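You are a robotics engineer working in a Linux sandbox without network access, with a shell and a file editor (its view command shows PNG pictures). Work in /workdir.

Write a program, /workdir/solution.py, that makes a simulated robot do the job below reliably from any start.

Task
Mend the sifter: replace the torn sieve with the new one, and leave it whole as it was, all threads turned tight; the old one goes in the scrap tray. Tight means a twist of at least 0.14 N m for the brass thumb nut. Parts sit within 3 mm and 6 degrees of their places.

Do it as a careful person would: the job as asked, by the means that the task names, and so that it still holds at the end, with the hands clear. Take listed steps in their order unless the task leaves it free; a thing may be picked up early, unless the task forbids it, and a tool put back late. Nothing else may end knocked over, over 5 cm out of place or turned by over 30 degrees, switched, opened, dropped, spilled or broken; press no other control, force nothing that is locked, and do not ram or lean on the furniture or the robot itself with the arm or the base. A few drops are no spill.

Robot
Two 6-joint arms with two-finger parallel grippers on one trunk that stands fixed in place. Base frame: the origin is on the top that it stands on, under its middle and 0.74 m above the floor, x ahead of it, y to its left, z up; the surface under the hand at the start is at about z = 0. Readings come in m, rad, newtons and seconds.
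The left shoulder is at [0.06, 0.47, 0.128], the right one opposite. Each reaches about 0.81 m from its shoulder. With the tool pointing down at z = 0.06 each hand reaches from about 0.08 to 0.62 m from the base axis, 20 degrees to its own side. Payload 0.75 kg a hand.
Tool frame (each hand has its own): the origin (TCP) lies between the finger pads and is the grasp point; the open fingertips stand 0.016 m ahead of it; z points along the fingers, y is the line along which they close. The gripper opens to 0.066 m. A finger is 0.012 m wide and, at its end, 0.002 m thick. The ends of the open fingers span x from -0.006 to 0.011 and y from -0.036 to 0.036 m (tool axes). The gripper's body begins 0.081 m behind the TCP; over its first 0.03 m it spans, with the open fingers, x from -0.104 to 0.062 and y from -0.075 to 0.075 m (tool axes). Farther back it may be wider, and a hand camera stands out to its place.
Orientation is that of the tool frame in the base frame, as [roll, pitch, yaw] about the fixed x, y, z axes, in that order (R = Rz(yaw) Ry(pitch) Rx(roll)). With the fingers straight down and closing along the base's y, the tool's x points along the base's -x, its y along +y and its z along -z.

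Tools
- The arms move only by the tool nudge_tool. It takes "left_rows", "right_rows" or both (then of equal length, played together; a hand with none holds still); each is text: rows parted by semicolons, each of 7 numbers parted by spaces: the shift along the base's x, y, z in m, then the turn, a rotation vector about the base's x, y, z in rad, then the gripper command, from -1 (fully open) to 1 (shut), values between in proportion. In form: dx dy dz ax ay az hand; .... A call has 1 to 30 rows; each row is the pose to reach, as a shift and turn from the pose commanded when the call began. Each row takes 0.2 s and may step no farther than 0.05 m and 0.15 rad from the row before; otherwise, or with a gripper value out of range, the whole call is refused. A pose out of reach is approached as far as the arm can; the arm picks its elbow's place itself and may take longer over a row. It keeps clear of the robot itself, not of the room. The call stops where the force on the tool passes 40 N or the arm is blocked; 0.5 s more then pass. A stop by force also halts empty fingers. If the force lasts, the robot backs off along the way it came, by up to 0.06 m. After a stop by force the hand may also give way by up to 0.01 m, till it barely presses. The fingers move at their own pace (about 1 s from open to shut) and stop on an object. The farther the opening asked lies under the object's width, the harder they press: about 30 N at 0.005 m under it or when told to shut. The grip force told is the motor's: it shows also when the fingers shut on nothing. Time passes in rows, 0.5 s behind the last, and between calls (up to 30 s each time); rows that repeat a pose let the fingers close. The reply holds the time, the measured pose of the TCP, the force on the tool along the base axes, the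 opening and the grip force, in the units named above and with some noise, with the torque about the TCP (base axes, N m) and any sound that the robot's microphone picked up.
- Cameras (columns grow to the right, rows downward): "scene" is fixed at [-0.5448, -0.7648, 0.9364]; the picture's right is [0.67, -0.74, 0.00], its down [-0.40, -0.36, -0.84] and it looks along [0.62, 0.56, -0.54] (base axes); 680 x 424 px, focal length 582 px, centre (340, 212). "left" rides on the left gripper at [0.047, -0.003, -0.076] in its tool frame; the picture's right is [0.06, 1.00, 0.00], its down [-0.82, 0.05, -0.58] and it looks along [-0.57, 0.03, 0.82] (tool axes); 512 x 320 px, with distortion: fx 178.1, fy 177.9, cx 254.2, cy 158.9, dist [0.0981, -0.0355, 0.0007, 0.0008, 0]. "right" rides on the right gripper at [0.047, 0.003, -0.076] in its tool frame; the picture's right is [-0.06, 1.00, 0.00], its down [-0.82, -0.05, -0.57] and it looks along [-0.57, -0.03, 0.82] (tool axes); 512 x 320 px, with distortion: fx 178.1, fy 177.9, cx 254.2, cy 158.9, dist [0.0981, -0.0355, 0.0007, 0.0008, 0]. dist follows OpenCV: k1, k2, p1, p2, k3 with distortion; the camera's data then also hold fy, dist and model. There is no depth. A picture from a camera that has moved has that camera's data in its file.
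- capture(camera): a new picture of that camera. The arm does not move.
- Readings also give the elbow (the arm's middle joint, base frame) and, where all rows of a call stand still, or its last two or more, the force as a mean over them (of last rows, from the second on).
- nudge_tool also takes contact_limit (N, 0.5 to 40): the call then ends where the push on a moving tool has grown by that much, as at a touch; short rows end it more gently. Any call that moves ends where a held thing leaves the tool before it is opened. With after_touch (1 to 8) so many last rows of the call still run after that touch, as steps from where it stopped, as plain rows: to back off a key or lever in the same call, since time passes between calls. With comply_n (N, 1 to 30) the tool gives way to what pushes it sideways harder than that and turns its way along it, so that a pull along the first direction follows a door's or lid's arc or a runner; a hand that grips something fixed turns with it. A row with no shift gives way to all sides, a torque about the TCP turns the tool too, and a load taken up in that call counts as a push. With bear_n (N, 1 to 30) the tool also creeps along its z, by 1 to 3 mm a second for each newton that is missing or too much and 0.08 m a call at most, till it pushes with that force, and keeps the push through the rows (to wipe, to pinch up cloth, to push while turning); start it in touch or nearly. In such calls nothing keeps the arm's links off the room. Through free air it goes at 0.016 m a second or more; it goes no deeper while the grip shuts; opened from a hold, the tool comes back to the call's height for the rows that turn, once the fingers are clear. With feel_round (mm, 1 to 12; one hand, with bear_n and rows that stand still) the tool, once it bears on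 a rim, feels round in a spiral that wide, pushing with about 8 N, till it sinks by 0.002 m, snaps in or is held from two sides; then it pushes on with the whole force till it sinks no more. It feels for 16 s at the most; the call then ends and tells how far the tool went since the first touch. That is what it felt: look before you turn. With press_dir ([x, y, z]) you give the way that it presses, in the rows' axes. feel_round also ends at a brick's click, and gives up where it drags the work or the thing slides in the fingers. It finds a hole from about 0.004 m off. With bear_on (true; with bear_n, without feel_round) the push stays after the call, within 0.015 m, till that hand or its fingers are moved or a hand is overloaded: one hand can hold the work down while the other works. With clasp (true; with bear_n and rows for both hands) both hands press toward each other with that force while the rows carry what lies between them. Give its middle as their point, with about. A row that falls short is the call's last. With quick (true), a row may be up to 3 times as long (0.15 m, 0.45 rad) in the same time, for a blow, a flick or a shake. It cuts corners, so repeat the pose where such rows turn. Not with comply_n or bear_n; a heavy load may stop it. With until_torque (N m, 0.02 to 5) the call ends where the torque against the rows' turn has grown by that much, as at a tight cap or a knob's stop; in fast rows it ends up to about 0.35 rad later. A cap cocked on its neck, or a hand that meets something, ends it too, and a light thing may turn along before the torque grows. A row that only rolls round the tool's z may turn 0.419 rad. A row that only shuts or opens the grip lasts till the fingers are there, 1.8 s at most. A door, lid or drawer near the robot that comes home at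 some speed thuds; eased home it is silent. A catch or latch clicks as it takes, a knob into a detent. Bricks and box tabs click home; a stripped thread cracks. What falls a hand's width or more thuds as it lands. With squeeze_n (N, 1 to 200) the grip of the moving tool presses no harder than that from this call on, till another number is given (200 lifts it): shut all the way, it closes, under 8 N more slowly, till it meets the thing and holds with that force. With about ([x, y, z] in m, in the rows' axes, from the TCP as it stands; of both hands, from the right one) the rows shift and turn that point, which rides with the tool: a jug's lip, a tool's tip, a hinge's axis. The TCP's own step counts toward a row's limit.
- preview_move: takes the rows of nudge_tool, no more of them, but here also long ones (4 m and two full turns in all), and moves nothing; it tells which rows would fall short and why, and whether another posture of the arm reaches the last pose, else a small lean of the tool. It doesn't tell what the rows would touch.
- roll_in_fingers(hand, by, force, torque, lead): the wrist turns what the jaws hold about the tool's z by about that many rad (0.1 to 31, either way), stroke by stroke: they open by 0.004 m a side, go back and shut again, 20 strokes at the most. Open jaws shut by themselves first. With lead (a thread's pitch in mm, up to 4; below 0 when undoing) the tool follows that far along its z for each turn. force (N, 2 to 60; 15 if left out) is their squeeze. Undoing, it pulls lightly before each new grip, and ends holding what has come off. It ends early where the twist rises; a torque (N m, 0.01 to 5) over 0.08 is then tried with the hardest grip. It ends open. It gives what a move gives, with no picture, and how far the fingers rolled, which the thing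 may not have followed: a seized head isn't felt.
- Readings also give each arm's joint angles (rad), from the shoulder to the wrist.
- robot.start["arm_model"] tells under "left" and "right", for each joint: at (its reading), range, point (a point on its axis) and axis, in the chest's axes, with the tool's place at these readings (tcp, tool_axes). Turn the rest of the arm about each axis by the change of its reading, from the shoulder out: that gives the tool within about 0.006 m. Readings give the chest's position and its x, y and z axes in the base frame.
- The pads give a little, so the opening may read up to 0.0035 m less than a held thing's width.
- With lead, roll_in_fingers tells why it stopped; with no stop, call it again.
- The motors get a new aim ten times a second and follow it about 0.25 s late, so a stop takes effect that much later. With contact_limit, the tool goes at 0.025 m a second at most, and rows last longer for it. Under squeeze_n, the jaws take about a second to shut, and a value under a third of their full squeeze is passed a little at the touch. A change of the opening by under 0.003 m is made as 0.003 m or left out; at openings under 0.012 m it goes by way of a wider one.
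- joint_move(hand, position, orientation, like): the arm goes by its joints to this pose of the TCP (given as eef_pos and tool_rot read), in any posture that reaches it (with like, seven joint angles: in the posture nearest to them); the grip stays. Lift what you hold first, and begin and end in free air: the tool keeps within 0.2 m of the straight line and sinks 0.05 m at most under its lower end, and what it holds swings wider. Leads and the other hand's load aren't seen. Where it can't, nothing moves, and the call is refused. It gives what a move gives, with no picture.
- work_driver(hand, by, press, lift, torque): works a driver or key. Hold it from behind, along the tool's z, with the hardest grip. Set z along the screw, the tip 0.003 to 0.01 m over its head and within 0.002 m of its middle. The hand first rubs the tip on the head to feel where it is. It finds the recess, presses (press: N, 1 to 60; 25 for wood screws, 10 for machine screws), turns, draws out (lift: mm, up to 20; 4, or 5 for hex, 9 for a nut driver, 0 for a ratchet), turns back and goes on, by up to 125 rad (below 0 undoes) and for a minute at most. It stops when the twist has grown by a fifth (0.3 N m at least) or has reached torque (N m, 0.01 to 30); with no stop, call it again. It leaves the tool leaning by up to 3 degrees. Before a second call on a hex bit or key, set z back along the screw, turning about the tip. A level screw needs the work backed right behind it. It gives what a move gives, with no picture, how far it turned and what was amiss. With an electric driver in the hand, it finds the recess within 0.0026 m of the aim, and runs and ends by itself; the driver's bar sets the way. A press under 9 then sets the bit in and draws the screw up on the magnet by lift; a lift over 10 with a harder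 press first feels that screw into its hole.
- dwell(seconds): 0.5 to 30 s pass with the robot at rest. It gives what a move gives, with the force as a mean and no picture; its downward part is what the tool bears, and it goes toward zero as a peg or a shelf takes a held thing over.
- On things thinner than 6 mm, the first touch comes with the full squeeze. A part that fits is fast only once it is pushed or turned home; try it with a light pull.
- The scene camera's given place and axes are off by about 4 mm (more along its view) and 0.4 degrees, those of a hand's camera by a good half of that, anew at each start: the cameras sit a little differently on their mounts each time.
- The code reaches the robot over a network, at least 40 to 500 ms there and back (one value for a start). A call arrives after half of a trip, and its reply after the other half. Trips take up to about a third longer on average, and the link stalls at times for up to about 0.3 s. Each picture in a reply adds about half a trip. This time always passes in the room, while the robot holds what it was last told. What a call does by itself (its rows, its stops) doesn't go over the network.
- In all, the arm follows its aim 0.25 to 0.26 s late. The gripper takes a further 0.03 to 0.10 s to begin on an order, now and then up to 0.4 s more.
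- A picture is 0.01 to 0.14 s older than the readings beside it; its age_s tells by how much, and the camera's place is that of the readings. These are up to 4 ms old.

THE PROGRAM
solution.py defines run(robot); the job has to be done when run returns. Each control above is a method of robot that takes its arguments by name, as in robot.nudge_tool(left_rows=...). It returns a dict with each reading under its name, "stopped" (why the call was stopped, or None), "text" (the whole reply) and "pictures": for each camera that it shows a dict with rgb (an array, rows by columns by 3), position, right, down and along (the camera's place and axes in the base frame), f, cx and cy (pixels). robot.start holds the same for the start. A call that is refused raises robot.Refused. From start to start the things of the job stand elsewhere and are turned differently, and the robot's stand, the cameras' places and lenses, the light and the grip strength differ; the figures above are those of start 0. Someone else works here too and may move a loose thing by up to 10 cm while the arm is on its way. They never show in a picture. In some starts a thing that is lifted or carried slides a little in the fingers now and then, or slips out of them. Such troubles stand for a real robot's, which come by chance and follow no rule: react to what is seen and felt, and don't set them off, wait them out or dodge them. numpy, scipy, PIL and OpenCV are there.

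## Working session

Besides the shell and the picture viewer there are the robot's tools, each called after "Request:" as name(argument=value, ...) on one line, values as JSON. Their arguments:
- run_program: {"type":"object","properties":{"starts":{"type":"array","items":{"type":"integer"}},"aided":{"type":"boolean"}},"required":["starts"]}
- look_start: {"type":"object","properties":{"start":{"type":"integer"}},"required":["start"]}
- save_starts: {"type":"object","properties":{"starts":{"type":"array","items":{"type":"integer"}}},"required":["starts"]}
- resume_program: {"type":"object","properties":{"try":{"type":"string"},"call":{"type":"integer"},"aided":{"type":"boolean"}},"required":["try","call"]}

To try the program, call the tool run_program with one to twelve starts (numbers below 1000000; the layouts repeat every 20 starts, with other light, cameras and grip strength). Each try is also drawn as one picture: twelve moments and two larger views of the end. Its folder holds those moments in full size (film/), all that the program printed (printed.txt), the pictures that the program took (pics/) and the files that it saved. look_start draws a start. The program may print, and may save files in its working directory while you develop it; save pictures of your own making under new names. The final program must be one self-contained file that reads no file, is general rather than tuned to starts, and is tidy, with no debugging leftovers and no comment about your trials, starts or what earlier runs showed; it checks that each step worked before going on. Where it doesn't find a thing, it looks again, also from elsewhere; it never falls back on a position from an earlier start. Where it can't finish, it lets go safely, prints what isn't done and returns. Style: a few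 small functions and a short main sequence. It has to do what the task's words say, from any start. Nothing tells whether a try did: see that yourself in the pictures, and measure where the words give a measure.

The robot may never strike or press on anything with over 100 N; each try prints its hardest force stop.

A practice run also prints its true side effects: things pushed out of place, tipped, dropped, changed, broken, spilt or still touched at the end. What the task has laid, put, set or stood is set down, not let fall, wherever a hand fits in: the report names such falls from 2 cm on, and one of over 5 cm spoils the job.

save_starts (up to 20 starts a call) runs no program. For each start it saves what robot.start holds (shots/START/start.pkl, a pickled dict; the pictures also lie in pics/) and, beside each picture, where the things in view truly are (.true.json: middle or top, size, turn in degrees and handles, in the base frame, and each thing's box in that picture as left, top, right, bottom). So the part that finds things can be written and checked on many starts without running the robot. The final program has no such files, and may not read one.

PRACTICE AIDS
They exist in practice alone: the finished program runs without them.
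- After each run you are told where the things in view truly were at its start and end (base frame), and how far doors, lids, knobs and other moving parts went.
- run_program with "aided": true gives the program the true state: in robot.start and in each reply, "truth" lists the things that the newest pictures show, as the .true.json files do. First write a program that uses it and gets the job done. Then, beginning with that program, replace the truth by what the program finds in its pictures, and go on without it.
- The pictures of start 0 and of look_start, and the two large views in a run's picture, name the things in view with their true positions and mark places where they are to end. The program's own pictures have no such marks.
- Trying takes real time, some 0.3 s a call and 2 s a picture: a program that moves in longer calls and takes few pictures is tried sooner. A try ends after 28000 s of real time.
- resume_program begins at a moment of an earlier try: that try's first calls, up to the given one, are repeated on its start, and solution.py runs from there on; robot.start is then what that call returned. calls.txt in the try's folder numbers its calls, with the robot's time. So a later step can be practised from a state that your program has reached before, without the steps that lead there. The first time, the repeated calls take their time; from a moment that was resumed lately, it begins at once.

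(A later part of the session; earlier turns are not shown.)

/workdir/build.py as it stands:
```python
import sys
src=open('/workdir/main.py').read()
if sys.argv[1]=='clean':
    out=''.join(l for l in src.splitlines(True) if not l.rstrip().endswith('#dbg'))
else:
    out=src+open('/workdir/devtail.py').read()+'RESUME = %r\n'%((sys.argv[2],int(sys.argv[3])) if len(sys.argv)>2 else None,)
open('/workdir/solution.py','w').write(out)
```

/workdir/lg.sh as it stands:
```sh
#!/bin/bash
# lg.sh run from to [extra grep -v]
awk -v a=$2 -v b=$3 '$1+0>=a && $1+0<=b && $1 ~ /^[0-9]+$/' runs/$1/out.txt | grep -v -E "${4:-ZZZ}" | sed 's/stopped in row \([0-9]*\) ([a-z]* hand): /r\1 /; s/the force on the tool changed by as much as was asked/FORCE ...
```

```bash
cd /workdir && sed -n 830,1222p main.py
```

```text
    arm.take(part)
    arm.look_at_load()
    off_post = lift + (stand.pos[2] + POST + part.hub + 0.004) * UP
    if part.on_post and arm.blocked(off_post, rot, (14, 18, 22)):
        raise Slipped
    part.threaded = False
    arm.move(lift + raised * UP, rot, pace=0.015)
    part.on_post = part.dropped = False
    arm.look_at_load()


def holds(part):
    """(cost, spot, rot, opening) of the ways to hold a part: across its hub, by a blade, or by a nut's faces."""
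    for slant in np.arange(-2.7, 2.8, 0.1):
        cost = 0.3 * abs(slant) + 2 * max(abs(slant) - 1, 0)  # what is held along its axis is easiest to stand up
        for yaw in np.arange(0, 2 * np.pi, 0.2):
            yield cost, None, leaning(yaw, slant), 0.04
        for way in np.radians(BLADES if part.period else []):
            for yaw in (way, way + np.pi):
                yield cost + 0.5, turn(way).apply([0.045, 0, -0.047]), leaning(yaw, slant), 0.028
    for yaw in [] if part.period else np.arange(0, 2 * np.pi, 0.1):
        for side in (-np.pi / 2, np.pi / 2):
            yield 2, None, Rot.from_euler("xz", [side, yaw]), 0.026


def slanting_grips(arm, part):
    """Grips on a fallen part that come from above. Those like one already tried cost more."""
    for cost, spot, rot, opening in holds(part):
        rot = part.rot * rot
        lean = angle_between(-UP, rot.apply(UP))
        if lean < 1:
            pos, roundabout = grip_point(part, rot, spot), (rot * arm.attitude().inv()).magnitude()
            tries = sum(apart(pos, old.pos) < 0.015 and (rot * old.rot.inv()).magnitude() < 0.5 for old in part.tried)
            yield Grip(cost + 0.5 * lean + 0.3 * roundabout + tries, pos, rot, opening)


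def sight_fallen(arm, part, things):
    """Measures from near how far a fallen part lies off the place where it was found."""
    view, shift = look_fallen(arm, part, things)
    across_view = np.c_[swing(UP, part.pos - view.place).apply(np.eye(3)[:2]), np.zeros((2, 3))]
    _, share, pos, _ = fit_body([view], part, part.pos, part.rot, 0.005, 100, across_view)
    log("  near q %.2f" % share, (pos - part.pos) * 1e3, "axis", part.rot.apply(UP), "shift", shift * 1e3)  #dbg
    if share < 0 or np.linalg.norm(pos - part.pos) > 0.025:
        raise Slipped
    return pos - shift - part.pos


def pick_fallen(arm, part, things):
    """Takes a fallen part and lifts it clear."""
    rise = arm.floor + CARRY - part.points[:, 2].min()
    _, pos, rot, opening = grip = choose_grip(arm, part, things, slanting_grips(arm, part), rise)
    part.tried += (grip,)
    arm.travel(pos - rot.apply(0.08 * UP), rot, 0.225)
    arm.open(0.042)
    arm.move(pos - rot.apply(0.035 * UP), rot, pace=0.012, contact_limit=20)
    off = sight_fallen(arm, part, things)
    part.pos, pos = part.pos + off, pos + off
    arm.open(opening)
    arm.settle(pos - rot.apply(0.03 * UP), rot, 0.0015)
    arm.blocked(pos, rot, (10, 14))
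    if np.linalg.norm(pos - arm.pos) > 0.008:
        raise Slipped
    arm.trim(pos, 0.0015)
    arm.take(part, -0.001, opening - 0.002)
    arm.move(pos + rise * UP, rot, pace=0.01)
    log("  lifted q %.2f" % fit_body([arm.look()], part, *arm.load_pose(), 0.003, 30).share, "w %.4f" % arm.width)  #dbg
    if arm.width < 0.009 and fit_body([arm.look()], part, *arm.load_pose(), 0.003, 30).share < 0.2:
        raise Slipped


def stand_up(arm, part, things):
    """Takes a part that is held aslant to its resting place, and leans the hand until it will stand there."""
    arm.move(part.rest * FLAT + arm.pos[2] * UP)
    (origin, held), grips = arm.hold, []
    righting = swing((DOWN * held).apply(UP), UP)
    slant = righting.magnitude()
    for yaw in np.arange(0, 2 * np.pi, 0.25):
        for lean in np.unique(np.minimum(slant, np.arange(0.55, 1.2, 0.1))):
            rot = turn(yaw) * Rot.from_rotvec(lean * unit(righting.as_rotvec())) * DOWN
            lowest = (rot * held).apply(part.bulk)[:, 2].min()
            pos = part.rest * FLAT + (arm.floor - lowest) * UP - rot.apply(origin)
            turned = abs(yaw_of(rot * held)) if part.period else (rot * arm.rot.inv()).magnitude()
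            grips.append(Grip(3 * (slant - lean) + 0.2 * turned, pos, rot, 0.05))
    _, pos, rot, _ = choose(arm, grips, obstacles(arm, part, things), 0.1)
    arm.move(pos + 0.1 * UP, rot)
    arm.move(pos + 0.02 * UP, rot, pace=0.015)
    arm.blocked(pos - 0.003 * UP, rot, (8, 10))
    part.pos, part.rot = pos + rot.apply(origin), rot * held
    arm.open(arm.clamped + 0.022)
    arm.move(arm.pos - rot.apply(0.04 * UP) + 0.01 * UP, pace=0.012)
    arm.move(arm.pos + 0.06 * UP)
    arm.open(0.05)


def lower(arm, part, pos):
    """Lowers the held part gently, the mouth of its bore kept over `pos`; tells whether it got down there."""
    for limit in (8, 13):
        arm.trim(pos, 0.0005, arm.hold[0] - arm.hold[1].apply(part.hub * UP))
        drop = (arm.load_pose()[0] - pos)[2]
        arm.move(arm.pos - (drop + 0.002) * UP, pace=0.005, contact_limit=limit)
        arm.look_at_load()
        log("  lowered", limit, (part.pos - pos) * 1e3, arm.reply[arm.side + "_wrist_force"])  #dbg
        if part.pos[2] - pos[2] < 0.003:
            return True
    return False


def set_down(arm, part):
    """Stands the held part at its resting place."""
    pos = part.rest + (arm.floor + part.foot) * UP
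    arm.travel(*arm.carrying(pos + 0.05 * UP, LEVEL), arm.pos[2])
    arm.look_at_load()
    arm.move(*arm.carrying(pos + 0.015 * UP, LEVEL), pace=0.012)
    lower(arm, part, pos)
    part.rot = LEVEL
    arm.let_go(part.grip + 0.01)


def choose_rests(arm, things):
    """Gives nut and sweeper the two places on this arm's side of the table that leave the most room."""
    spots = np.array([[x, y * arm.sign, 0] for x in np.arange(0.06, 0.36, 0.01) for y in np.arange(0.13, 0.245, 0.01)])
    taken = [(np.zeros(3), 0.085), (arm.shoulder, 0.12), (things.stand.pos, 0.105)]  # with room for the hand
    taken += [(thing.pos, thing.radius) for thing in things if thing.pos is not None]
    room = np.min([apart(spots, pos) - radius - things.sweeper.radius for pos, radius in taken], 0)
    between = apart(spots[:, None], spots) - things.sweeper.radius - 2 * things.nut.radius
    both = np.minimum(np.minimum.outer(room, room + 0.015), between).clip(max=0.014)
    liking = np.add.outer(-spots[:, 0], 4 * np.abs(spots[:, 1]) - spots[:, 0])  # both near, the nut outermost
    best = np.unravel_index(np.argmax(both + 0.02 * liking), both.shape)
    things.sweeper.rest, things.nut.rest = spots[list(best)]
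    log("rests", things.sweeper.rest * 1e3, things.nut.rest * 1e3, "%.3f" % both[best])  #dbg


def sight_post(arm, part, stand):
    """Holds a part over the sifter, a sieve to one side as it hides the rim; tells whether the sifter is there."""
    over = stand.pos * FLAT + [-0.08 * part.wide, 0, arm.floor + CARRY + part.foot]
    arm.move(*arm.carrying(over, turn(part.heading)))
    known = stand.pos
    still_there = measure(arm.look_at_load(), stand, FIXED) and apart(stand.pos, known) < 0.008
    stand.pos = known
    return still_there


def slide_on(arm, part, stand, height):
    """Lowers the held part in stages over the post, to `height` above the rim; tells whether it went on."""
    top = POST + part.hub
    arm.move(*arm.carrying(stand.pos * FLAT + part.pos[2] * UP, turn(part.heading)))
    arm.settle(*arm.carrying(stand.pos + (top + 0.022) * UP, turn(part.heading)), 0.003)
    for stage in sorted({top + 0.006, max(top - 0.006, height), height}, reverse=True):
        view = arm.look_at_load()
        if not part.wide:
            measure(view, stand, FIXED)
        if not lower(arm, part, stand.pos + stage * UP):
            arm.send([np.zeros(6)] * 2, bear_n=6, feel_round=3, press_dir=[0, 0, -1])
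            log("  felt", arm.reply["text"][-100:].replace("\n", " "))  #dbg
            arm.look_at_load()
            if part.pos[2] - stand.pos[2] - stage > 0.003 and not lower(arm, part, stand.pos + stage * UP):
                return False
    return True


def mount(arm, part, things):
    """Puts the held part on the post; what will not go on is stood back, and the sifter measured afresh."""
    stand, height = things.stand, part.seat + THREAD * (part is things.nut)
    for _ in range(2):
        if not sight_post(arm, part, stand):
            break
        if slide_on(arm, part, stand, height):
            part.on_post = True
            return arm.let_go(part.grip + 0.01)
        arm.move(arm.pos + (arm.floor + CARRY + part.foot - part.pos[2]) * UP, pace=0.008)
    set_down(arm, part)
    find(arm, stand, things)


# ---------------------------------------------------------------- the thread

def reach_nut(arm, nut):
    arm.open(0.042)
    arm.settle(nut.pos + (TIP + 0.008) * UP, arm.attitude(), 0.002)
    arm.move(nut.pos + (TIP - nut.grip + 0.001) * UP, arm.attitude(), pace=0.008)


def straddle_nut(arm, nut, stand, wound):
    """Winds the wrist to `wound` and centres the fingers on the nut; gives the nut's height above its seat."""
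    arm.wind(wound)
    view = arm.look()
    if not (measure(view, stand, FIXED) and seen_on_post(view, nut, stand)):
        raise Slipped
    arm.settle(nut.pos + (TIP - nut.grip) * UP, swing(arm.rot.apply(UP), -UP) * arm.rot, 0.001)
    return nut.pos[2] - stand.pos[2] - nut.seat


def leave_nut(arm):
    arm.wind(0)
    arm.let_go(0.025)


def unscrew(arm, nut, stand):
    """Turns the nut back until it has risen to the end of its thread, and two strokes more."""
    reach_nut(arm, nut)
    near_end = 0
    for stroke in range(18):
        rise = straddle_nut(arm, nut, stand, SWING)
        arm.shut(30 if rise < SEATED else 18)
        arm.roll(-2 * SWING, until_torque=1 if rise < SEATED else 0.2)
        log("  undo", stroke, "rise %.1f" % (rise * 1e3), "w %.4f" % arm.width, arm.reply[arm.side + "_wrist_torque"], arm.reply[arm.side + "_wrist_force"])  #dbg
        arm.open(0.042)
        near_end += rise > THREAD - 0.001
        if near_end == 3:
            return leave_nut(arm)
    raise Stuck("the thumb nut does not come loose")


def screw_on(arm, nut, stand):
    """Runs the nut down until it meets its seat, then turns it slowly with a hard grip until it is tight."""
    reach_nut(arm, nut)
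    met = False
    for stroke in range(20):
        low = straddle_nut(arm, nut, stand, -SWING) < SEATED
        arm.shut(30 if met and low else 16)
        if met and low:
            met, tight = False, "torque" in arm.roll(0.7, pace=0.06, until_torque=1.5 * TIGHT)
        else:
            met, tight = "torque" in arm.roll(2 * SWING, pace=0.2 if low else 0.41, until_torque=0.1), False
        log("  screw", stroke, met, tight, "wound %.2f" % arm.wound(), "w %.4f" % arm.width, arm.reply[arm.side + "_wrist_torque"], arm.reply[arm.side + "_wrist_force"])  #dbg
        arm.open(0.042)
        if tight:
            return leave_nut(arm)
    raise Stuck("the thumb nut does not run down")


# ---------------------------------------------------------------- the job

def seek(arm, part, things):
    """Seeks a part that has fallen on its way between sifter and resting place."""
    sifter = things.stand.pos
    places = [sifter, (sifter + part.rest) / 2, part.rest, sifter + [-0.04, 0.2 * arm.sign, 0]]
    for around in sorted(places, key=lambda place: apart(place, part.pos)):
        if part is things.nut and (around is sifter or not things.sweeper.on_post):
            persist(take_off, arm, things.sweeper, things)
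        if seek_fallen(arm, part, things, around, 0.13, 0.225):
            points = np.vstack([part.points, obstacles(arm, part, things)])
            height = max(points[apart(points, part.pos) < 0.13, 2].max() + 0.04, 0.12) - arm.floor
            if seek_fallen(arm, part, things, part.points.mean(0), 0.02, height):
                return
    raise Stuck(f"the {part.name} was not found")


def find_upright(arm, part, things):
    """Finds nut or sweeper on the table, and stands it up if it has fallen over."""
    for _ in range(7):
        try:
            find(arm, part, things)
            if not (part is things.nut and part.dropped and upside_down(arm, part)):
                return
            part.pos, part.rot = part.pos - 0.0105 * UP, DOWN
        except Stuck:
            seek(arm, part, things)
        part.dropped = True
        pick_fallen(arm, part, things)
        stand_up(arm, part, things)
    raise Stuck(f"the {part.name} could not be stood up")


def locate(arm, part, things):
    """Finds a part on the post, if it may be there, or else on the table."""
    stand = things.stand
    if part.on_post or apart(part.pos, stand.pos) < stand.radius:
        for _ in range(2):
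            find(arm, stand, things)
            if seen_on_post(arm.look(), part, stand):
                return
        part.pos = stand.pos
    (find if part.wide else find_upright)(arm, part, things)


def note_heading(arm, sweeper, stand):
    """Notes which way the crank points, so that it can be put back as it was."""
    view, seat = arm.look(), stand.pos + sweeper.seat * UP
    rot = view.search(sweeper.paint, seat, 0, rotations(sweeper, 1))[2]
    sweeper.heading = yaw_of(view.fit(sweeper.outline, seat, rot, FIRM).rot)
    sweeper.pos, sweeper.rot = seat, turn(sweeper.heading)
    log("heading %.1f" % np.degrees(sweeper.heading))  #dbg


# Each of the next three steps looks where its part is, and either finds its work done or has one go at it.

def take_off(arm, part, things):
    locate(arm, part, things)
    if not part.on_post:
        return True
    if things.sweeper.heading is None:
        note_heading(arm, things.sweeper, things.stand)
    if part.threaded:
        unscrew(arm, part, things.stand)
        locate(arm, part, things)
    pick(arm, part, things)
    set_down(arm, part)


def scrap(arm, part, things):
    find(arm, things.tray, things)
    locate(arm, part, things)
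    if apart(part.pos, things.tray.pos) < 0.02 and not part.dropped:
        return True
    pick(arm, part, things)
    part.rest = things.tray.pos * FLAT + 0.004 * UP
    set_down(arm, part)


def put_on(arm, part, things):
    stand = things.stand
    locate(arm, part, things)
    if part is things.nut and not things.sweeper.done:
        return persist(put_on, arm, things.sweeper, things)
    if part.on_post and not part.dropped:
        if part is things.nut:
            screw_on(arm, part, stand)
            return True
        askew = abs(yaw_of(part.rot * turn(-part.heading)))
        if abs(part.pos[2] - stand.pos[2] - part.seat) < 0.003 and askew < np.radians(3):
            return True
    pick(arm, part, things)
    mount(arm, part, things)


def persist(step, arm, part, things):
    """Repeats a step until it finds its work done. A lost part is sought along the hand's last way."""
    log("STEP", step.__name__, part.name)  #dbg
    part.done = False
    for _ in range(12):
        try:
            if step(arm, part, things):
                part.done = step is not take_off
                return
        except Slipped:
            log("SLIPPED", part.name, arm.pos * 1e3)  #dbg
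            part.pos, part.dropped = (part.pos + arm.pos) / 2, part.dropped or arm.load is part
            arm.let_go(0.03)
    raise Stuck(f"the {part.name} could not be brought to its place")


def get_ready(arm):
    arm.go_home()
    for step in ([-0.06, 0, -0.06], [0, -0.08 * arm.sign, 0], [0.06, 0, 0]):
        if arm.calibrate():
            return arm.open(0.05)
        arm.move(arm.pos + step, DOWN)
    raise Stuck(f"the {arm.side} camera does not show the fingers")


def mend(left, right, things):
    stand, tray, nut, sweeper, torn, new = things
    get_ready(right)
    get_ready(left)
    find(left, stand, things)
    find(left, new, things)
    near, working = left if stand.pos[1] > 0.005 else right, left
    for step, arm, part in ((take_off, near, nut), (take_off, near, sweeper), (scrap, right, torn),
                            (put_on, left, new), (put_on, near, sweeper), (put_on, near, nut)):
        if arm is not working:
            working.go_home()
            working = arm
            find(arm, stand, things)
        if nut.rest is None:
            if arm is right:
                find(arm, tray, things)
            choose_rests(arm, things)
        persist(step, arm, part, things)


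def withdraw(arm):
    """Stands down what the hand still holds, and takes the hand clear."""
    if arm.load:
        with suppress(Slipped):
            arm.move(arm.pos * FLAT + 0.22 * UP, pace=0.01)
            set_down(arm, arm.load)
    arm.open(0.05)
    arm.go_home()


def run(robot):
    arms, things = (Arm(robot, "left"), Arm(robot, "right")), make_things()
    try:
        mend(*arms, things)
    except (Stuck, robot.Refused) as reason:
        print("Stopped:", reason)
    for arm in arms:
        with suppress(robot.Refused):
            withdraw(arm)
    for part in things:
        if part.goal and not part.done:
            print(f"Not done: the {part.name} is not {part.goal}")
```

```bash
cd /workdir && cat drops.sh && cat droptail.py && cat ev2.sh && ./drops.sh 13 1 0.5 "{('take_off','sweeper'):3,('put_on','sweeper'):3,('put_on','new sieve'):1,('scrap','torn sieve'):1.5}" && tail -5 solution.py
```

```text
#!/bin/bash
# drops.sh SEED NDROPS NEAR "KINDS dict" [TRY N]: dev build that drops parts on purpose
python3 build.py dev $5 $6
echo "SEED, NDROPS, NEAR, KINDS = $1, $2, $3, $4" >> solution.py
cat droptail.py >> solution.py
# ---- dev only: lets go of parts on purpose, to practise the recovery
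import zlib
_send, _take, _init = Arm.send, Arm.take, Arm.__init__
PLAN = None; COUNT = {}
def init(self, robot, side):
    global PLAN
    _init(self, robot, side); self.drop_at = None
    if PLAN is None:
        rng = np.random.default_rng(zlib.crc32(np.asarray(robot.start['pictures']['scene']['rgb']).tobytes()) + SEED)
        kinds = list(KINDS); w = np.array(list(KINDS.values()), float)
        PLAN = {kinds[i]: rng.uniform(.04, .14) if rng.random() < NEAR else rng.uniform(.14, .4) for i in rng.choice(len(kinds), NDROPS, False, w / w.sum())}
        log('PLAN', PLAN)
def take(self, part, *a):
    _take(self, part, *a); self.walked = 0
    step = [f.name for f in traceback.extract_stack() if f.name in ('take_off', 'put_on', 'scrap', 'recover')][-1]
    self.drop_at = PLAN.pop((step, part.name), None)
def send(self, rows, **o):
    if self.load and self.drop_at:
        path = self.walked + np.cumsum(np.linalg.norm(np.diff(np.vstack([np.zeros(6), rows])[:, :3], axis=0), axis=1)); self.walked = path[-1]
        if path[-1] > self.drop_at:
            k = max(int(np.argmax(path > self.drop_at)), 0); self.drop_at = None; sag = self.aim - self.read.apply(UP)
            rows = (list(rows) + [rows[-1]] * 3)[:min(k + 4, 30)]
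            text = ';'.join(' '.join('%.5f' % v for v in [*r, 1 if i < k else -0.1]) for i, r in enumerate(rows))
            self.robot.nudge_tool(**{self.side + '_rows': text}); log('DROP', self.load.name, '%.3f' % path[k])
            self.note(self.robot.nudge_tool(**self.written([np.zeros(6)] * 2)))
            self.aim, self.slack = unit(self.read.apply(UP) + sag), np.zeros(6)
            if self.width < .01: raise Slipped
            return ''
    return _send(self, rows, **o)
Arm.send, Arm.take, Arm.__init__ = send, take, init
_upside = upside_down
def upside_down(arm, nut):
    r = _upside(arm, nut)
    if not COUNT.get('flip') and zlib.crc32(np.asarray(arm.robot.start['pictures']['scene']['rgb']).tobytes()) % 2:
        COUNT['flip'] = 1; log('DROP forced flip'); return True
    return r
#!/bin/bash
# ev2.sh RUN WORD: compact events with the truth of one thing
./lg.sh $1 0 9999 | awk '/DROP|SLIPPED|fallen|chose|near q|SOUND|Traceback|Error|collar|leaning/{print; if(/SLIPPED/||/chose/||/collar/)w=1; next} / T /{if(w&&NF>4){print; w=0}}' | sed -E "s/ T .*($2 \[[^]]*\] [^ ]* [0-9]*).*/ T \1/; s/thumb nut/nut/; s/ x \[[^]]*\]//" | awk '{k=$3$4$5$6$7$8$9; if($3=="T"&&k==p)next; if($3=="T")p=k; print}' | cut -c1-110
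def upside_down(arm, nut):
    r = _upside(arm, nut)
    if not COUNT.get('flip') and zlib.crc32(np.asarray(arm.robot.start['pictures']['scene']['rgb']).tobytes()) % 2:
        COUNT['flip'] = 1; log('DROP forced flip'); return True
    return r
```

Request:
run_program(starts=[17,28,29,30,31,32,33,34,35,36,38,39], aided=true)

```text
start 17: the program ran to its end; ended at 996 s after 622 calls; force stops 0; side effects: none; picture: runs/026_start17/film.png
truly, at the start (base frame, m): new sieve middle [0.261, 0.25, 0.02], turned -60.0 degrees; yellow sweeper middle [0.265, 0.042, 0.104], turned -90.0 degrees; brass thumb nut middle [0.265, 0.04, 0.132], turned -90.0 degrees; torn sieve middle [0.265, 0.04, 0.084], turned -90.0 degrees; scrap tray top [0.27, -0.18, 0.004], turned -90.0 degrees; sifter stand middle [0.265, 0.04, 0.068], turned -90.0 degrees; leaflet middle [0.524, 0.145, 0.133], turned -84.0 degrees; scrap tray middle [0.27, -0.18, 0.015], turned -90.0 degrees; filling nozzle middle [0.211, 0.404, 0.025], turned -65.0 degrees; black push cap middle [0.325, 0.415, 0.011], turned -90.0 degrees; white piston middle [0.325, 0.5, 0.059], turned -90.0 degrees; pump barrel middle [0.205, 0.5, 0.043], turned -90.0 degrees
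truly, at the end (base frame, m): new sieve middle [0.265, 0.04, 0.084], turned -71.0 degrees; yellow sweeper middle [0.265, 0.042, 0.104], turned -90.0 degrees; brass thumb nut middle [0.265, 0.04, 0.132], turned -36.0 degrees; torn sieve middle [0.275, -0.166, 0.024], turned -91.0 degrees; scrap tray top [0.27, -0.18, 0.004], turned -90.0 degrees; filling nozzle middle [0.211, 0.404, 0.025], turned -65.0 degrees; scrap tray middle [0.27, -0.18, 0.015], turned -90.0 degrees; pump barrel middle [0.205, 0.5, 0.043], turned -90.0 degrees; black push cap middle [0.325, 0.415, 0.011], turned -90.0 degrees; white piston middle [0.325, 0.5, 0.059], turned -90.0 degrees; sifter stand middle [0.265, 0.04, 0.068], turned -90.0 degrees; leaflet middle [0.524, 0.145, 0.133], turned -84.0 degrees

start 28: the program ran to its end; ended at 638 s after 451 calls; force stops 0; side effects: none; picture: runs/026_start28/film.png
truly, at the start (base frame, m): new sieve middle [0.264, 0.26, 0.02], turned 126.0 degrees; yellow sweeper middle [0.265, 0.042, 0.104], turned -90.0 degrees; brass thumb nut middle [0.265, 0.04, 0.132], turned -90.0 degrees; torn sieve middle [0.265, 0.04, 0.084], turned -90.0 degrees; scrap tray top [0.27, -0.18, 0.004], turned -90.0 degrees; sifter stand middle [0.265, 0.04, 0.068], turned -90.0 degrees; scrap tray middle [0.27, -0.18, 0.015], turned -90.0 degrees; leaflet middle [0.522, -0.1, 0.133], turned -82.0 degrees; filling nozzle middle [0.211, 0.404, 0.025], turned -65.0 degrees; black push cap middle [0.325, 0.415, 0.011], turned -90.0 degrees; white piston middle [0.325, 0.5, 0.059], turned -90.0 degrees; pump barrel middle [0.205, 0.5, 0.043], turned -90.0 degrees
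truly, at the end (base frame, m): new sieve middle [0.264, 0.04, 0.084], turned 125.0 degrees; yellow sweeper middle [0.265, 0.042, 0.104], turned -91.0 degrees; brass thumb nut middle [0.265, 0.04, 0.132], turned -29.0 degrees; torn sieve middle [0.271, -0.18, 0.024], turned -90.0 degrees; scrap tray top [0.27, -0.18, 0.004], turned -90.0 degrees; filling nozzle middle [0.211, 0.404, 0.025], turned -65.0 degrees; scrap tray middle [0.27, -0.18, 0.015], turned -90.0 degrees; pump barrel middle [0.205, 0.5, 0.043], turned -90.0 degrees; black push cap middle [0.325, 0.415, 0.011], turned -90.0 degrees; white piston middle [0.325, 0.5, 0.059], turned -90.0 degrees; sifter stand middle [0.265, 0.04, 0.068], turned -90.0 degrees; leaflet middle [0.522, -0.1, 0.133], turned -82.0 degrees

start 29: the program ran to its end; ended at 706 s after 502 calls; force stops 0; side effects: none; picture: runs/026_start29/film.png
truly, at the start (base frame, m): new sieve middle [0.229, 0.209, 0.02], turned 139.0 degrees; yellow sweeper middle [0.265, -0.008, 0.104], turned -90.0 degrees; brass thumb nut middle [0.265, -0.01, 0.132], turned -90.0 degrees; torn sieve middle [0.265, -0.01, 0.084], turned -90.0 degrees; scrap tray top [0.27, -0.23, 0.004], turned -90.0 degrees; leaflet middle [0.486, -0.075, 0.133], turned -91.0 degrees; sifter stand middle [0.265, -0.01, 0.068], turned -90.0 degrees; scrap tray middle [0.27, -0.23, 0.015], turned -90.0 degrees; filling nozzle middle [0.211, 0.354, 0.025], turned -65.0 degrees; black push cap middle [0.325, 0.365, 0.011], turned -90.0 degrees; pump barrel middle [0.205, 0.45, 0.043], turned -90.0 degrees; white piston middle [0.325, 0.45, 0.059], turned -90.0 degrees
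truly, at the end (base frame, m): new sieve middle [0.265, -0.01, 0.084], turned 142.0 degrees; yellow sweeper middle [0.265, -0.008, 0.104], turned -91.0 degrees; brass thumb nut middle [0.265, -0.01, 0.132], turned 27.0 degrees; torn sieve middle [0.271, -0.23, 0.024], turned -92.0 degrees; scrap tray top [0.27, -0.23, 0.004], turned -90.0 degrees; filling nozzle middle [0.211, 0.354, 0.025], turned -65.0 degrees; pump barrel middle [0.205, 0.45, 0.043], turned -90.0 degrees; scrap tray middle [0.27, -0.23, 0.015], turned -90.0 degrees; black push cap middle [0.325, 0.365, 0.011], turned -90.0 degrees; white piston middle [0.325, 0.45, 0.059], turned -90.0 degrees; sifter stand middle [0.265, -0.01, 0.068], turned -90.0 degrees; leaflet middle [0.486, -0.075, 0.133], turned -91.0 degrees

start 30: the program ran to its end; ended at 915 s after 544 calls; force stops 0; side effects: none; picture: runs/026_start30/film.png
truly, at the start (base frame, m): new sieve middle [0.286, 0.196, 0.02], turned 112.0 degrees; yellow sweeper middle [0.315, -0.008, 0.104], turned -90.0 degrees; brass thumb nut middle [0.315, -0.01, 0.132], turned -90.0 degrees; torn sieve middle [0.315, -0.01, 0.084], turned -90.0 degrees; scrap tray top [0.32, -0.23, 0.004], turned -90.0 degrees; sifter stand middle [0.315, -0.01, 0.068], turned -90.0 degrees; scrap tray middle [0.32, -0.23, 0.015], turned -90.0 degrees; filling nozzle middle [0.261, 0.354, 0.025], turned -65.0 degrees; black push cap middle [0.375, 0.365, 0.011], turned -90.0 degrees; leaflet middle [0.609, -0.048, 0.133], turned -96.0 degrees; pump barrel middle [0.255, 0.45, 0.043], turned -90.0 degrees
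truly, at the end (base frame, m): new sieve middle [0.315, -0.01, 0.084], turned 115.0 degrees; yellow sweeper middle [0.315, -0.009, 0.104], turned -87.0 degrees; brass thumb nut middle [0.315, -0.01, 0.132], turned -46.0 degrees; torn sieve middle [0.319, -0.229, 0.024], turned -101.0 degrees; scrap tray top [0.32, -0.23, 0.004], turned -90.0 degrees; filling nozzle middle [0.261, 0.354, 0.025], turned -65.0 degrees; pump barrel middle [0.255, 0.45, 0.043], turned -90.0 degrees; scrap tray middle [0.32, -0.23, 0.015], turned -90.0 degrees; black push cap middle [0.375, 0.365, 0.011], turned -90.0 degrees; white piston middle [0.375, 0.45, 0.059], turned -90.0 degrees; sifter stand middle [0.315, -0.01, 0.068], turned -90.0 degrees

start 31: the program ran to its end; ended at 1245 s after 753 calls; force stops 0; side effects: none; picture: runs/026_start31/film.png
truly, at the start (base frame, m): new sieve middle [0.375, 0.188, 0.02], turned -8.0 degrees; yellow sweeper middle [0.315, -0.008, 0.104], turned -90.0 degrees; brass thumb nut middle [0.315, -0.01, 0.132], turned -90.0 degrees; torn sieve middle [0.315, -0.01, 0.084], turned -90.0 degrees; scrap tray top [0.32, -0.23, 0.004], turned -90.0 degrees; sifter stand middle [0.315, -0.01, 0.068], turned -90.0 degrees; scrap tray middle [0.32, -0.23, 0.015], turned -90.0 degrees; filling nozzle middle [0.261, 0.354, 0.025], turned -65.0 degrees; leaflet middle [0.606, -0.018, 0.133], turned -91.0 degrees; black push cap middle [0.375, 0.365, 0.011], turned -90.0 degrees; pump barrel middle [0.255, 0.45, 0.043], turned -90.0 degrees
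truly, at the end (base frame, m): new sieve middle [0.315, -0.009, 0.084], turned -10.0 degrees; yellow sweeper middle [0.315, -0.008, 0.104], turned -90.0 degrees; brass thumb nut middle [0.315, -0.01, 0.132], turned 27.0 degrees; torn sieve middle [0.321, -0.231, 0.024], turned -90.0 degrees; scrap tray top [0.32, -0.23, 0.004], turned -90.0 degrees; filling nozzle middle [0.261, 0.354, 0.025], turned -65.0 degrees; pump barrel middle [0.255, 0.45, 0.043], turned -90.0 degrees; scrap tray middle [0.32, -0.23, 0.015], turned -90.0 degrees; black push cap middle [0.375, 0.365, 0.011], turned -90.0 degrees; white piston middle [0.375, 0.45, 0.059], turned -90.0 degrees; sifter stand middle [0.315, -0.01, 0.068], turned -90.0 degrees; valve holder middle [0.23, 0.64, 0.009], turned -90.0 degrees

start 32: the program ran to its end; ended at 786 s after 478 calls; force stops 0; side effects: none; picture: runs/026_start32/film.png
truly, at the start (base frame, m): new sieve middle [0.346, 0.169, 0.02], turned -83.0 degrees; yellow sweeper middle [0.315, -0.008, 0.104], turned -90.0 degrees; brass thumb nut middle [0.315, -0.01, 0.132], turned -90.0 degrees; torn sieve middle [0.315, -0.01, 0.084], turned -90.0 degrees; scrap tray top [0.32, -0.23, 0.004], turned -90.0 degrees; sifter stand middle [0.315, -0.01, 0.068], turned -90.0 degrees; scrap tray middle [0.32, -0.23, 0.015], turned -90.0 degrees; leaflet middle [0.572, -0.131, 0.133], turned -80.0 degrees; filling nozzle middle [0.261, 0.354, 0.025], turned -65.0 degrees; black push cap middle [0.375, 0.365, 0.011], turned -90.0 degrees; pump barrel middle [0.255, 0.45, 0.043], turned -90.0 degrees
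truly, at the end (base frame, m): new sieve middle [0.315, -0.01, 0.084], turned -82.0 degrees; yellow sweeper middle [0.315, -0.009, 0.104], turned -91.0 degrees; brass thumb nut middle [0.315, -0.01, 0.132], turned -24.0 degrees; torn sieve middle [0.319, -0.23, 0.024], turned -90.0 degrees; scrap tray top [0.32, -0.23, 0.004], turned -90.0 degrees; filling nozzle middle [0.261, 0.354, 0.025], turned -65.0 degrees; pump barrel middle [0.255, 0.45, 0.043], turned -90.0 degrees; scrap tray middle [0.32, -0.23, 0.015], turned -90.0 degrees; black push cap middle [0.375, 0.365, 0.011], turned -90.0 degrees; white piston middle [0.375, 0.45, 0.059], turned -90.0 degrees; sifter stand middle [0.315, -0.01, 0.068], turned -90.0 degrees

start 33: the program ran to its end; ended at 651 s after 450 calls; force stops 0; side effects: none; picture: runs/026_start33/film.png
truly, at the start (base frame, m): new sieve middle [0.305, 0.153, 0.02], turned -80.0 degrees; yellow sweeper middle [0.315, -0.058, 0.104], turned -90.0 degrees; brass thumb nut middle [0.315, -0.06, 0.132], turned -90.0 degrees; torn sieve middle [0.315, -0.06, 0.084], turned -90.0 degrees; scrap tray top [0.32, -0.28, 0.004], turned -90.0 degrees; sifter stand middle [0.315, -0.06, 0.068], turned -90.0 degrees; scrap tray middle [0.32, -0.28, 0.015], turned -90.0 degrees; filling nozzle middle [0.261, 0.304, 0.025], turned -65.0 degrees; leaflet middle [0.553, -0.077, 0.133], turned -92.0 degrees; black push cap middle [0.375, 0.315, 0.011], turned -90.0 degrees; pump barrel middle [0.255, 0.4, 0.043], turned -90.0 degrees; white piston middle [0.375, 0.4, 0.059], turned -90.0 degrees
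truly, at the end (base frame, m): new sieve middle [0.315, -0.06, 0.084], turned -80.0 degrees; yellow sweeper middle [0.315, -0.058, 0.104], turned -92.0 degrees; brass thumb nut middle [0.315, -0.06, 0.132], turned 18.0 degrees; torn sieve middle [0.318, -0.281, 0.024], turned -90.0 degrees; scrap tray top [0.32, -0.28, 0.004], turned -90.0 degrees; filling nozzle middle [0.261, 0.304, 0.025], turned -65.0 degrees; pump barrel middle [0.255, 0.4, 0.043], turned -90.0 degrees; scrap tray middle [0.32, -0.28, 0.015], turned -90.0 degrees; white piston middle [0.375, 0.4, 0.059], turned -90.0 degrees; black push cap middle [0.375, 0.315, 0.011], turned -90.0 degrees; sifter stand middle [0.315, -0.06, 0.068], turned -90.0 degrees; filler base middle [0.345, 0.59, 0.035], turned -90.0 degrees

start 34: the program ran to its end; ended at 896 s after 499 calls; force stops 0; side effects: none; picture: runs/026_start34/film.png
truly, at the start (base frame, m): new sieve middle [0.363, 0.126, 0.02], turned 179.0 degrees; yellow sweeper middle [0.315, -0.058, 0.104], turned -90.0 degrees; brass thumb nut middle [0.315, -0.06, 0.132], turned -90.0 degrees; torn sieve middle [0.315, -0.06, 0.084], turned -90.0 degrees; scrap tray top [0.32, -0.28, 0.004], turned -90.0 degrees; sifter stand middle [0.315, -0.06, 0.068], turned -90.0 degrees; scrap tray middle [0.32, -0.28, 0.015], turned -90.0 degrees; filling nozzle middle [0.261, 0.304, 0.025], turned -65.0 degrees; black push cap middle [0.375, 0.315, 0.011], turned -90.0 degrees; leaflet middle [0.598, -0.002, 0.133], turned -93.0 degrees; pump barrel middle [0.255, 0.4, 0.043], turned -90.0 degrees; white piston middle [0.375, 0.4, 0.059], turned -90.0 degrees
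truly, at the end (base frame, m): new sieve middle [0.315, -0.059, 0.084], turned 179.0 degrees; yellow sweeper middle [0.315, -0.058, 0.104], turned -89.0 degrees; brass thumb nut middle [0.315, -0.06, 0.132], turned -30.0 degrees; torn sieve middle [0.323, -0.275, 0.024], turned -90.0 degrees; scrap tray top [0.32, -0.28, 0.004], turned -90.0 degrees; filling nozzle middle [0.261, 0.304, 0.025], turned -65.0 degrees; pump barrel middle [0.255, 0.4, 0.043], turned -90.0 degrees; scrap tray middle [0.32, -0.28, 0.015], turned -90.0 degrees; white piston middle [0.375, 0.4, 0.059], turned -90.0 degrees; black push cap middle [0.375, 0.315, 0.011], turned -90.0 degrees; sifter stand middle [0.315, -0.06, 0.068], turned -90.0 degrees; valve holder middle [0.23, 0.59, 0.009], turned -90.0 degrees; filler base middle [0.345, 0.59, 0.035], turned -90.0 degrees

start 35: the program ran to its end; ended at 777 s after 451 calls; force stops 0; side effects: none; picture: runs/026_start35/film.png
truly, at the start (base frame, m): new sieve middle [0.213, 0.149, 0.02], turned -39.0 degrees; yellow sweeper middle [0.265, -0.058, 0.104], turned -90.0 degrees; brass thumb nut middle [0.265, -0.06, 0.132], turned -90.0 degrees; torn sieve middle [0.265, -0.06, 0.084], turned -90.0 degrees; scrap tray top [0.27, -0.28, 0.004], turned -90.0 degrees; sifter stand middle [0.265, -0.06, 0.068], turned -90.0 degrees; scrap tray middle [0.27, -0.28, 0.015], turned -90.0 degrees; leaflet middle [0.537, -0.179, 0.133], turned -82.0 degrees; filling nozzle middle [0.211, 0.304, 0.025], turned -65.0 degrees; black push cap middle [0.325, 0.315, 0.011], turned -90.0 degrees; white piston middle [0.325, 0.4, 0.059], turned -90.0 degrees; pump barrel middle [0.205, 0.4, 0.043], turned -90.0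 degrees
truly, at the end (base frame, m): new sieve middle [0.267, -0.062, 0.084], turned -25.0 degrees; yellow sweeper middle [0.268, -0.06, 0.104], turned -93.0 degrees; brass thumb nut middle [0.268, -0.062, 0.132], turned -39.0 degrees; torn sieve middle [0.269, -0.273, 0.024], turned -93.0 degrees; scrap tray top [0.27, -0.28, 0.004], turned -90.0 degrees; filling nozzle middle [0.211, 0.304, 0.025], turned -65.0 degrees; pump barrel middle [0.205, 0.4, 0.043], turned -90.0 degrees; black push cap middle [0.325, 0.315, 0.011], turned -90.0 degrees; scrap tray middle [0.27, -0.28, 0.015], turned -90.0 degrees; sifter stand middle [0.268, -0.062, 0.068], turned -93.0 degrees; leaflet middle [0.537, -0.179, 0.133], turned -82.0 degrees

start 36: the program ran to its end; ended at 2071 s after 1253 calls; force stops 0; side effects: none; picture: runs/026_start36/film.png
truly, at the start (base frame, m): new sieve middle [0.334, 0.214, 0.02], turned 14.0 degrees; yellow sweeper middle [0.315, -0.008, 0.104], turned -90.0 degrees; brass thumb nut middle [0.315, -0.01, 0.132], turned -90.0 degrees; torn sieve middle [0.315, -0.01, 0.084], turned -90.0 degrees; scrap tray top [0.32, -0.23, 0.004], turned -90.0 degrees; sifter stand middle [0.315, -0.01, 0.068], turned -90.0 degrees; scrap tray middle [0.32, -0.23, 0.015], turned -90.0 degrees; filling nozzle middle [0.261, 0.354, 0.025], turned -65.0 degrees; leaflet middle [0.594, -0.03, 0.133], turned -96.0 degrees; black push cap middle [0.375, 0.365, 0.011], turned -90.0 degrees; pump barrel middle [0.255, 0.45, 0.043], turned -90.0 degrees
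truly, at the end (base frame, m): new sieve middle [0.315, -0.01, 0.084], turned 23.0 degrees; yellow sweeper middle [0.315, -0.008, 0.104], turned -91.0 degrees; brass thumb nut middle [0.315, -0.01, 0.132], turned -17.0 degrees; torn sieve middle [0.323, -0.229, 0.024], turned -92.0 degrees; scrap tray top [0.32, -0.23, 0.004], turned -90.0 degrees; filling nozzle middle [0.261, 0.354, 0.025], turned -65.0 degrees; pump barrel middle [0.255, 0.45, 0.043], turned -90.0 degrees; scrap tray middle [0.32, -0.23, 0.015], turned -90.0 degrees; black push cap middle [0.375, 0.365, 0.011], turned -90.0 degrees; white piston middle [0.375, 0.45, 0.059], turned -90.0 degrees; sifter stand middle [0.315, -0.01, 0.068], turned -90.0 degrees

start 38: the program ran to its end; ended at 769 s after 480 calls; force stops 0; side effects: none; picture: runs/026_start38/film.png
truly, at the start (base frame, m): new sieve middle [0.336, 0.184, 0.02], turned -160.0 degrees; yellow sweeper middle [0.315, -0.008, 0.104], turned -90.0 degrees; brass thumb nut middle [0.315, -0.01, 0.132], turned -90.0 degrees; torn sieve middle [0.315, -0.01, 0.084], turned -90.0 degrees; scrap tray top [0.32, -0.23, 0.004], turned -90.0 degrees; sifter stand middle [0.315, -0.01, 0.068], turned -90.0 degrees; scrap tray middle [0.32, -0.23, 0.015], turned -90.0 degrees; filling nozzle middle [0.261, 0.354, 0.025], turned -65.0 degrees; leaflet middle [0.564, 0.04, 0.133], turned -88.0 degrees; black push cap middle [0.375, 0.365, 0.011], turned -90.0 degrees; pump barrel middle [0.255, 0.45, 0.043], turned -90.0 degrees; white piston middle [0.375, 0.45, 0.059], turned -90.0 degrees
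truly, at the end (base frame, m): new sieve middle [0.315, -0.01, 0.084], turned -153.0 degrees; yellow sweeper middle [0.315, -0.009, 0.104], turned -89.0 degrees; brass thumb nut middle [0.315, -0.01, 0.132], turned 22.0 degrees; torn sieve middle [0.319, -0.227, 0.024], turned -87.0 degrees; scrap tray top [0.32, -0.23, 0.004], turned -90.0 degrees; filling nozzle middle [0.261, 0.354, 0.025], turned -65.0 degrees; pump barrel middle [0.255, 0.45, 0.043], turned -90.0 degrees; scrap tray middle [0.32, -0.23, 0.015], turned -90.0 degrees; black push cap middle [0.375, 0.365, 0.011], turned -90.0 degrees; sifter stand middle [0.315, -0.01, 0.068], turned -90.0 degrees

start 39: the program ran to its end; ended at 812 s after 532 calls; force stops 0; side effects: none; picture: runs/026_start39/film.png
truly, at the start (base frame, m): new sieve middle [0.316, 0.192, 0.02], turned -12.0 degrees; yellow sweeper middle [0.265, -0.008, 0.104], turned -90.0 degrees; brass thumb nut middle [0.265, -0.01, 0.132], turned -90.0 degrees; torn sieve middle [0.265, -0.01, 0.084], turned -90.0 degrees; scrap tray top [0.27, -0.23, 0.004], turned -90.0 degrees; sifter stand middle [0.265, -0.01, 0.068], turned -90.0 degrees; scrap tray middle [0.27, -0.23, 0.015], turned -90.0 degrees; leaflet middle [0.546, -0.107, 0.133], turned -82.0 degrees; filling nozzle middle [0.211, 0.354, 0.025], turned -65.0 degrees; black push cap middle [0.325, 0.365, 0.011], turned -90.0 degrees; pump barrel middle [0.205, 0.45, 0.043], turned -90.0 degrees; white piston middle [0.325, 0.45, 0.059], turned -90.0 degrees
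truly, at the end (base frame, m): new sieve middle [0.265, -0.01, 0.084], turned -16.0 degrees; yellow sweeper middle [0.265, -0.009, 0.104], turned -89.0 degrees; brass thumb nut middle [0.265, -0.01, 0.132], turned 29.0 degrees; torn sieve middle [0.267, -0.226, 0.024], turned -89.0 degrees; scrap tray top [0.27, -0.23, 0.004], turned -90.0 degrees; scrap tray middle [0.27, -0.23, 0.015], turned -90.0 degrees; black push cap middle [0.325, 0.365, 0.011], turned -90.0 degrees; sifter stand middle [0.265, -0.01, 0.068], turned -90.0 degrees; leaflet middle [0.546, -0.107, 0.133], turned -82.0 degrees
```

```bash
cd /workdir && cp main.py main_026.py; for s in 17 28 29 30 31 32 33 34 35 36 38 39; do echo "== $s: $(cat runs/026_start$s/printed.txt | head -3)"; grep -E "PLAN|DROP|SLIPPED|lifted" runs/026_start$s/out.txt | cut -c1-100; done
```

```text
== 17: 
  0     0 PLAN {('put_on', 'sweeper'): 0.3278580738032676}
217   332 SLIPPED new sieve [ 255.6  248.5   96.6]
230   354 SLIPPED new sieve [ 253.3  252.1  153.9]
292   434 DROP sweeper 0.352
293   437 SLIPPED sweeper [ 266.    33.9  237.8]
357   572 SLIPPED sweeper [ 209.4   65.7  203.4]
438   728   lifted q 0.54 w 0.0274
494   803 SLIPPED thumb nut [  61.7  241.2   82.9]
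== 28: 
  0     0 PLAN {('take_off', 'sweeper'): 0.060015106438177555}
150   220 DROP sweeper 0.070
151   223 SLIPPED sweeper [ 268.8   38.2  239.4]
== 29: 
  0     0 PLAN {('put_on', 'sweeper'): 0.09267989364505796}
248   359 SLIPPED new sieve [ 228.1  214.1  104.2]
324   456 DROP sweeper 0.094
325   459 SLIPPED sweeper [  82.  -136.6  193.2]
== 30: 
  0     0 PLAN {('put_on', 'sweeper'): 0.14575483336583084}
193   326 SLIPPED torn sieve [316.7  -9.9 147.3]
255   437 SLIPPED new sieve [ 289.9  195.8  209.2]
269   462 SLIPPED new sieve [ 291.9  201.   142.8]
285   490 SLIPPED new sieve [ 293.7  197.7  208. ]
358   603 DROP sweeper 0.155
359   605 SLIPPED sweeper [  91.8 -141.   237.5]
== 31: 
  0     0 PLAN {('put_on', 'sweeper'): 0.34679361917787926}
287   469 DROP sweeper 0.362
288   471 SLIPPED sweeper [314.   -3.9 223.8]
407   683 SLIPPED sweeper [ 89.5  31.2  30. ]
569   955   lifted q 0.29 w 0.0234
== 32: 
  0     0 PLAN {('put_on', 'sweeper'): 0.12918854231234603}
297   488 DROP sweeper 0.138
298   490 SLIPPED sweeper [  88.3 -133.3  238.1]
== 33: 
  0     0 PLAN {('put_on', 'sweeper'): 0.11618298420322129}
293   426 DROP sweeper 0.121
294   428 SLIPPED sweeper [  93.5 -133.5  213.3]
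== 34: 
  0     0 PLAN {('put_on', 'sweeper'): 0.04995723464016967}
312   560 DROP sweeper 0.062
313   563 SLIPPED sweeper [  90.3 -138.3  156.7]
== 35: 
  0     0 PLAN {('take_off', 'sweeper'): 0.36939530272651455}
161   284 DROP sweeper 0.393
162   286 SLIPPED sweeper [  88.4 -138.5  105.2]
== 36: 
  0     0 PLAN {('take_off', 'sweeper'): 0.05683288978832533}
119   207 SLIPPED thumb nut [319.1 -11.8 148.2]
176   300 DROP sweeper 0.067
177   302 SLIPPED sweeper [319.7  -9.3 233.7]
237   392 SLIPPED thumb nut [249.5 -79.4 100.8]
335   540 SLIPPED thumb nut [286.2 -43.  102. ]
414   682 SLIPPED thumb nut [274.5 -89.5 109.9]
489   812 SLIPPED thumb nut [245.6 -61.9 108.6]
561   929 SLIPPED thumb nut [272.7 -77.8 115.2]
636  1055 SLIPPED thumb nut [258.6 -53.6 122. ]
716  1193 SLIPPED thumb nut [266.5 -61.4  91.9]
788  1314 SLIPPED thumb nut [240.1 -61.5 102.7]
871  1442 SLIPPED thumb nut [262.1 -38.5  91.2]
949  1574   lifted q 0.74 w 0.0270
== 38: 
  0     0 PLAN {('scrap', 'torn sieve'): 0.1389157884478519}
193   320 DROP torn sieve 0.153
194   322 SLIPPED torn sieve [ 317.4 -125.6  215.9]
== 39: 
  0     0 PLAN {('take_off', 'sweeper'): 0.1375364827818577}
167   255 DROP sweeper 0.138
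168   257 SLIPPED sweeper [173.5 -77.9 242.9]
244   389   lifted q 0.78 w 0.0271
```

```bash
cd /workdir && ./ev2.sh 026_start36 sweeper | head -120
```

```text
119 207 SLIPPED nut [319.1 -11.8 148.2]
125 220 T sweeper [315, -8, 104] -90.0 0
176 300 DROP sweeper 0.067
177 302 SLIPPED sweeper [319.7 -9.3 233.7]
181 307 T sweeper [315, -9, 104] -90.0 0
222 359 fallen nut q 0.71 [283.06 -46.18 80.62] axis [0.76 0.46 0.46]
230 372 fallen nut q 0.70 [275.34 -51.41 75.85] axis [-0.8 -0.42 -0.43]
231 372 chose 1.67 clear -6.2 [270.81 -57.13 82.2 ] z [0.55 0.62 -0.56] 0.04
237 392 T sweeper [85, -133, 34] -91.0 0
237 392 near q 0.00 [-75.74 50.83 6.67] axis [-0.8 -0.42 -0.43] shift [0. 0. -0.]
237 392 SLIPPED nut [249.5 -79.4 100.8]
301 503 fallen nut q 0.74 [283.25 -46.23 81.2 ] axis [0.78 0.44 0.43]
309 516 fallen nut q 0.65 [283.84 -47.17 82.76] axis [0.8 0.38 0.47]
326 516 chose 0.79 clear -2.3 [284.05 -45.25 91.37] z [-0.1 -0.24 -0.97] 0.04
332 535 near q 0.90 [-0.52 -1.32 0.05] axis [0.8 0.38 0.47] shift [0.13 0.19 -0.9 ]
335 540 SLIPPED nut [286.2 -43. 102. ]
399 650 fallen nut q 0.76 [274.27 -50.75 75.82] axis [-0.78 -0.44 -0.44]
407 663 fallen nut q 0.71 [275.13 -51.39 76.65] axis [-0.82 -0.39 -0.42]
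408 663 chose 2.12 clear -5.1 [280.15 -58.39 91.09] z [0.11 0.82 -0.57] 0.04
414 682 near q -0.03 [16. 2.97 19.85] axis [-0.82 -0.39 -0.42] shift [0. 0. -0.]
414 682 SLIPPED nut [274.5 -89.5 109.9]
474 780 fallen nut q 0.75 [283.47 -46.5 81.36] axis [0.8 0.43 0.42]
482 793 fallen nut q 0.67 [275.42 -51.13 76.2 ] axis [-0.81 -0.39 -0.43]
483 793 chose 1.41 clear -8.1 [272.25 -51.86 87.76] z [0.74 0.3 -0.61] 0.04
489 812 near q 0.00 [-9.54 46.97 22.97] axis [-0.81 -0.39 -0.43] shift [-0. 0. -0.]
489 812 SLIPPED nut [245.6 -61.9 108.6]
546 899 fallen nut q 0.79 [274.97 -50.92 76.44] axis [-0.8 -0.44 -0.41]
554 911 fallen nut q 0.71 [275.36 -51.44 76.17] axis [-0.78 -0.42 -0.45]
555 911 chose 2.61 clear -3.6 [275.88 -54.73 90.38] z [0.12 0.62 -0.78] 0.026
561 929 near q -0.94 [-16.07 10.33 16.78] axis [-0.78 -0.42 -0.45] shift [0. 0. -0.]
561 929 SLIPPED nut [272.7 -77.8 115.2]
621 1026 fallen nut q 0.77 [283.67 -46.83 81.99] axis [0.79 0.43 0.43]
629 1038 fallen nut q 0.66 [275.57 -51.99 76.54] axis [-0.8 -0.43 -0.42]
630 1038 chose 2.41 clear -5.2 [273.31 -49.01 89.01] z [0.4 0.15 -0.9 ] 0.026
636 1055 near q -0.14 [-2.35 3.31 1.02] axis [-0.8 -0.43 -0.42] shift [-0.35 -1.29 -2.67]
636 1055 SLIPPED nut [258.6 -53.6 122. ]
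697 1153 fallen nut q 0.73 [275.05 -51.18 75.6 ] axis [-0.78 -0.45 -0.44]
705 1166 fallen nut q 0.69 [275.54 -51.34 75.19] axis [-0.8 -0.39 -0.46]
706 1166 chose 3.09 clear -3.2 [278.7 -58.13 86.73] z [0.2 0.55 -0.81] 0.026
712 1186 near q 0.24 [-4.68 0.83 -1.5 ] axis [-0.8 -0.39 -0.46] shift [0. -0. 0.]
716 1193 SLIPPED nut [266.5 -61.4 91.9]
773 1282 fallen nut q 0.75 [274.67 -51.18 76.49] axis [-0.81 -0.4 -0.43]
781 1294 fallen nut q 0.72 [275.71 -51.94 76.89] axis [-0.8 -0.4 -0.46]
782 1294 chose 1.66 clear -9.5 [268.74 -53.64 83.39] z [0.79 0.22 -0.57] 0.04
788 1314 near q -0.29 [1.18 7.7 1.82] axis [-0.8 -0.4 -0.46] shift [0. -0. 0.]
788 1314 SLIPPED nut [240.1 -61.5 102.7]
845 1403 fallen nut q 0.78 [283.15 -46.72 81.26] axis [0.79 0.41 0.46]
853 1415 fallen nut q 0.66 [275.32 -50.85 75.94] axis [-0.82 -0.4 -0.42]
860 1415 chose 2.58 clear -7.0 [272.21 -42.54 85.84] z [0.55 -0.33 -0.77] 0.026
866 1433 near q 0.44 [-0.66 -1.25 -0.32] axis [-0.82 -0.4 -0.42] shift [-1.21 -1.95 -5.26]
871 1442 SLIPPED nut [262.1 -38.5 91.2]
931 1539 fallen nut q 0.82 [277.52 -50.57 76.14] axis [-0.48 -0.59 -0.65]
939 1552 fallen nut q 0.79 [278.24 -52.16 79.44] axis [-0.57 -0.58 -0.58]
940 1552 chose 3.85 clear 3.3 [285. -45.88 93.08] z [-0.18 -0.11 -0.98] 0.04
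944 1566 near q 0.85 [0.3 0.37 0.05] axis [-0.57 -0.58 -0.58] shift [0.6 0.82 0.11]
951 1578 chose 5.43 clear 9.9 [73.75 -239.86 22.5 ] z [-0.61 -0. -0.8 ] 0.05
967 1608 collar 0.000
969 1610 collar 0.000
971 1612 collar 0.000
1089 1802 chose 0.00 clear 3.9 [91.83 -137.23 59.33] z [-0. 0.2 -0.98] 0.042
1093 1808 T sweeper [88, -133, 34] -90.0 0
1136 1863 collar 0.000
1138 1864 T sweeper [315, -8, 104] -91.0 0
1138 1864 collar 0.000
1140 1866 collar 0.000
1141 1866 chose 0.00 clear 6.9 [63.26 -234.24 22.33] z [0. 0.1 -1. ] 0.042
```

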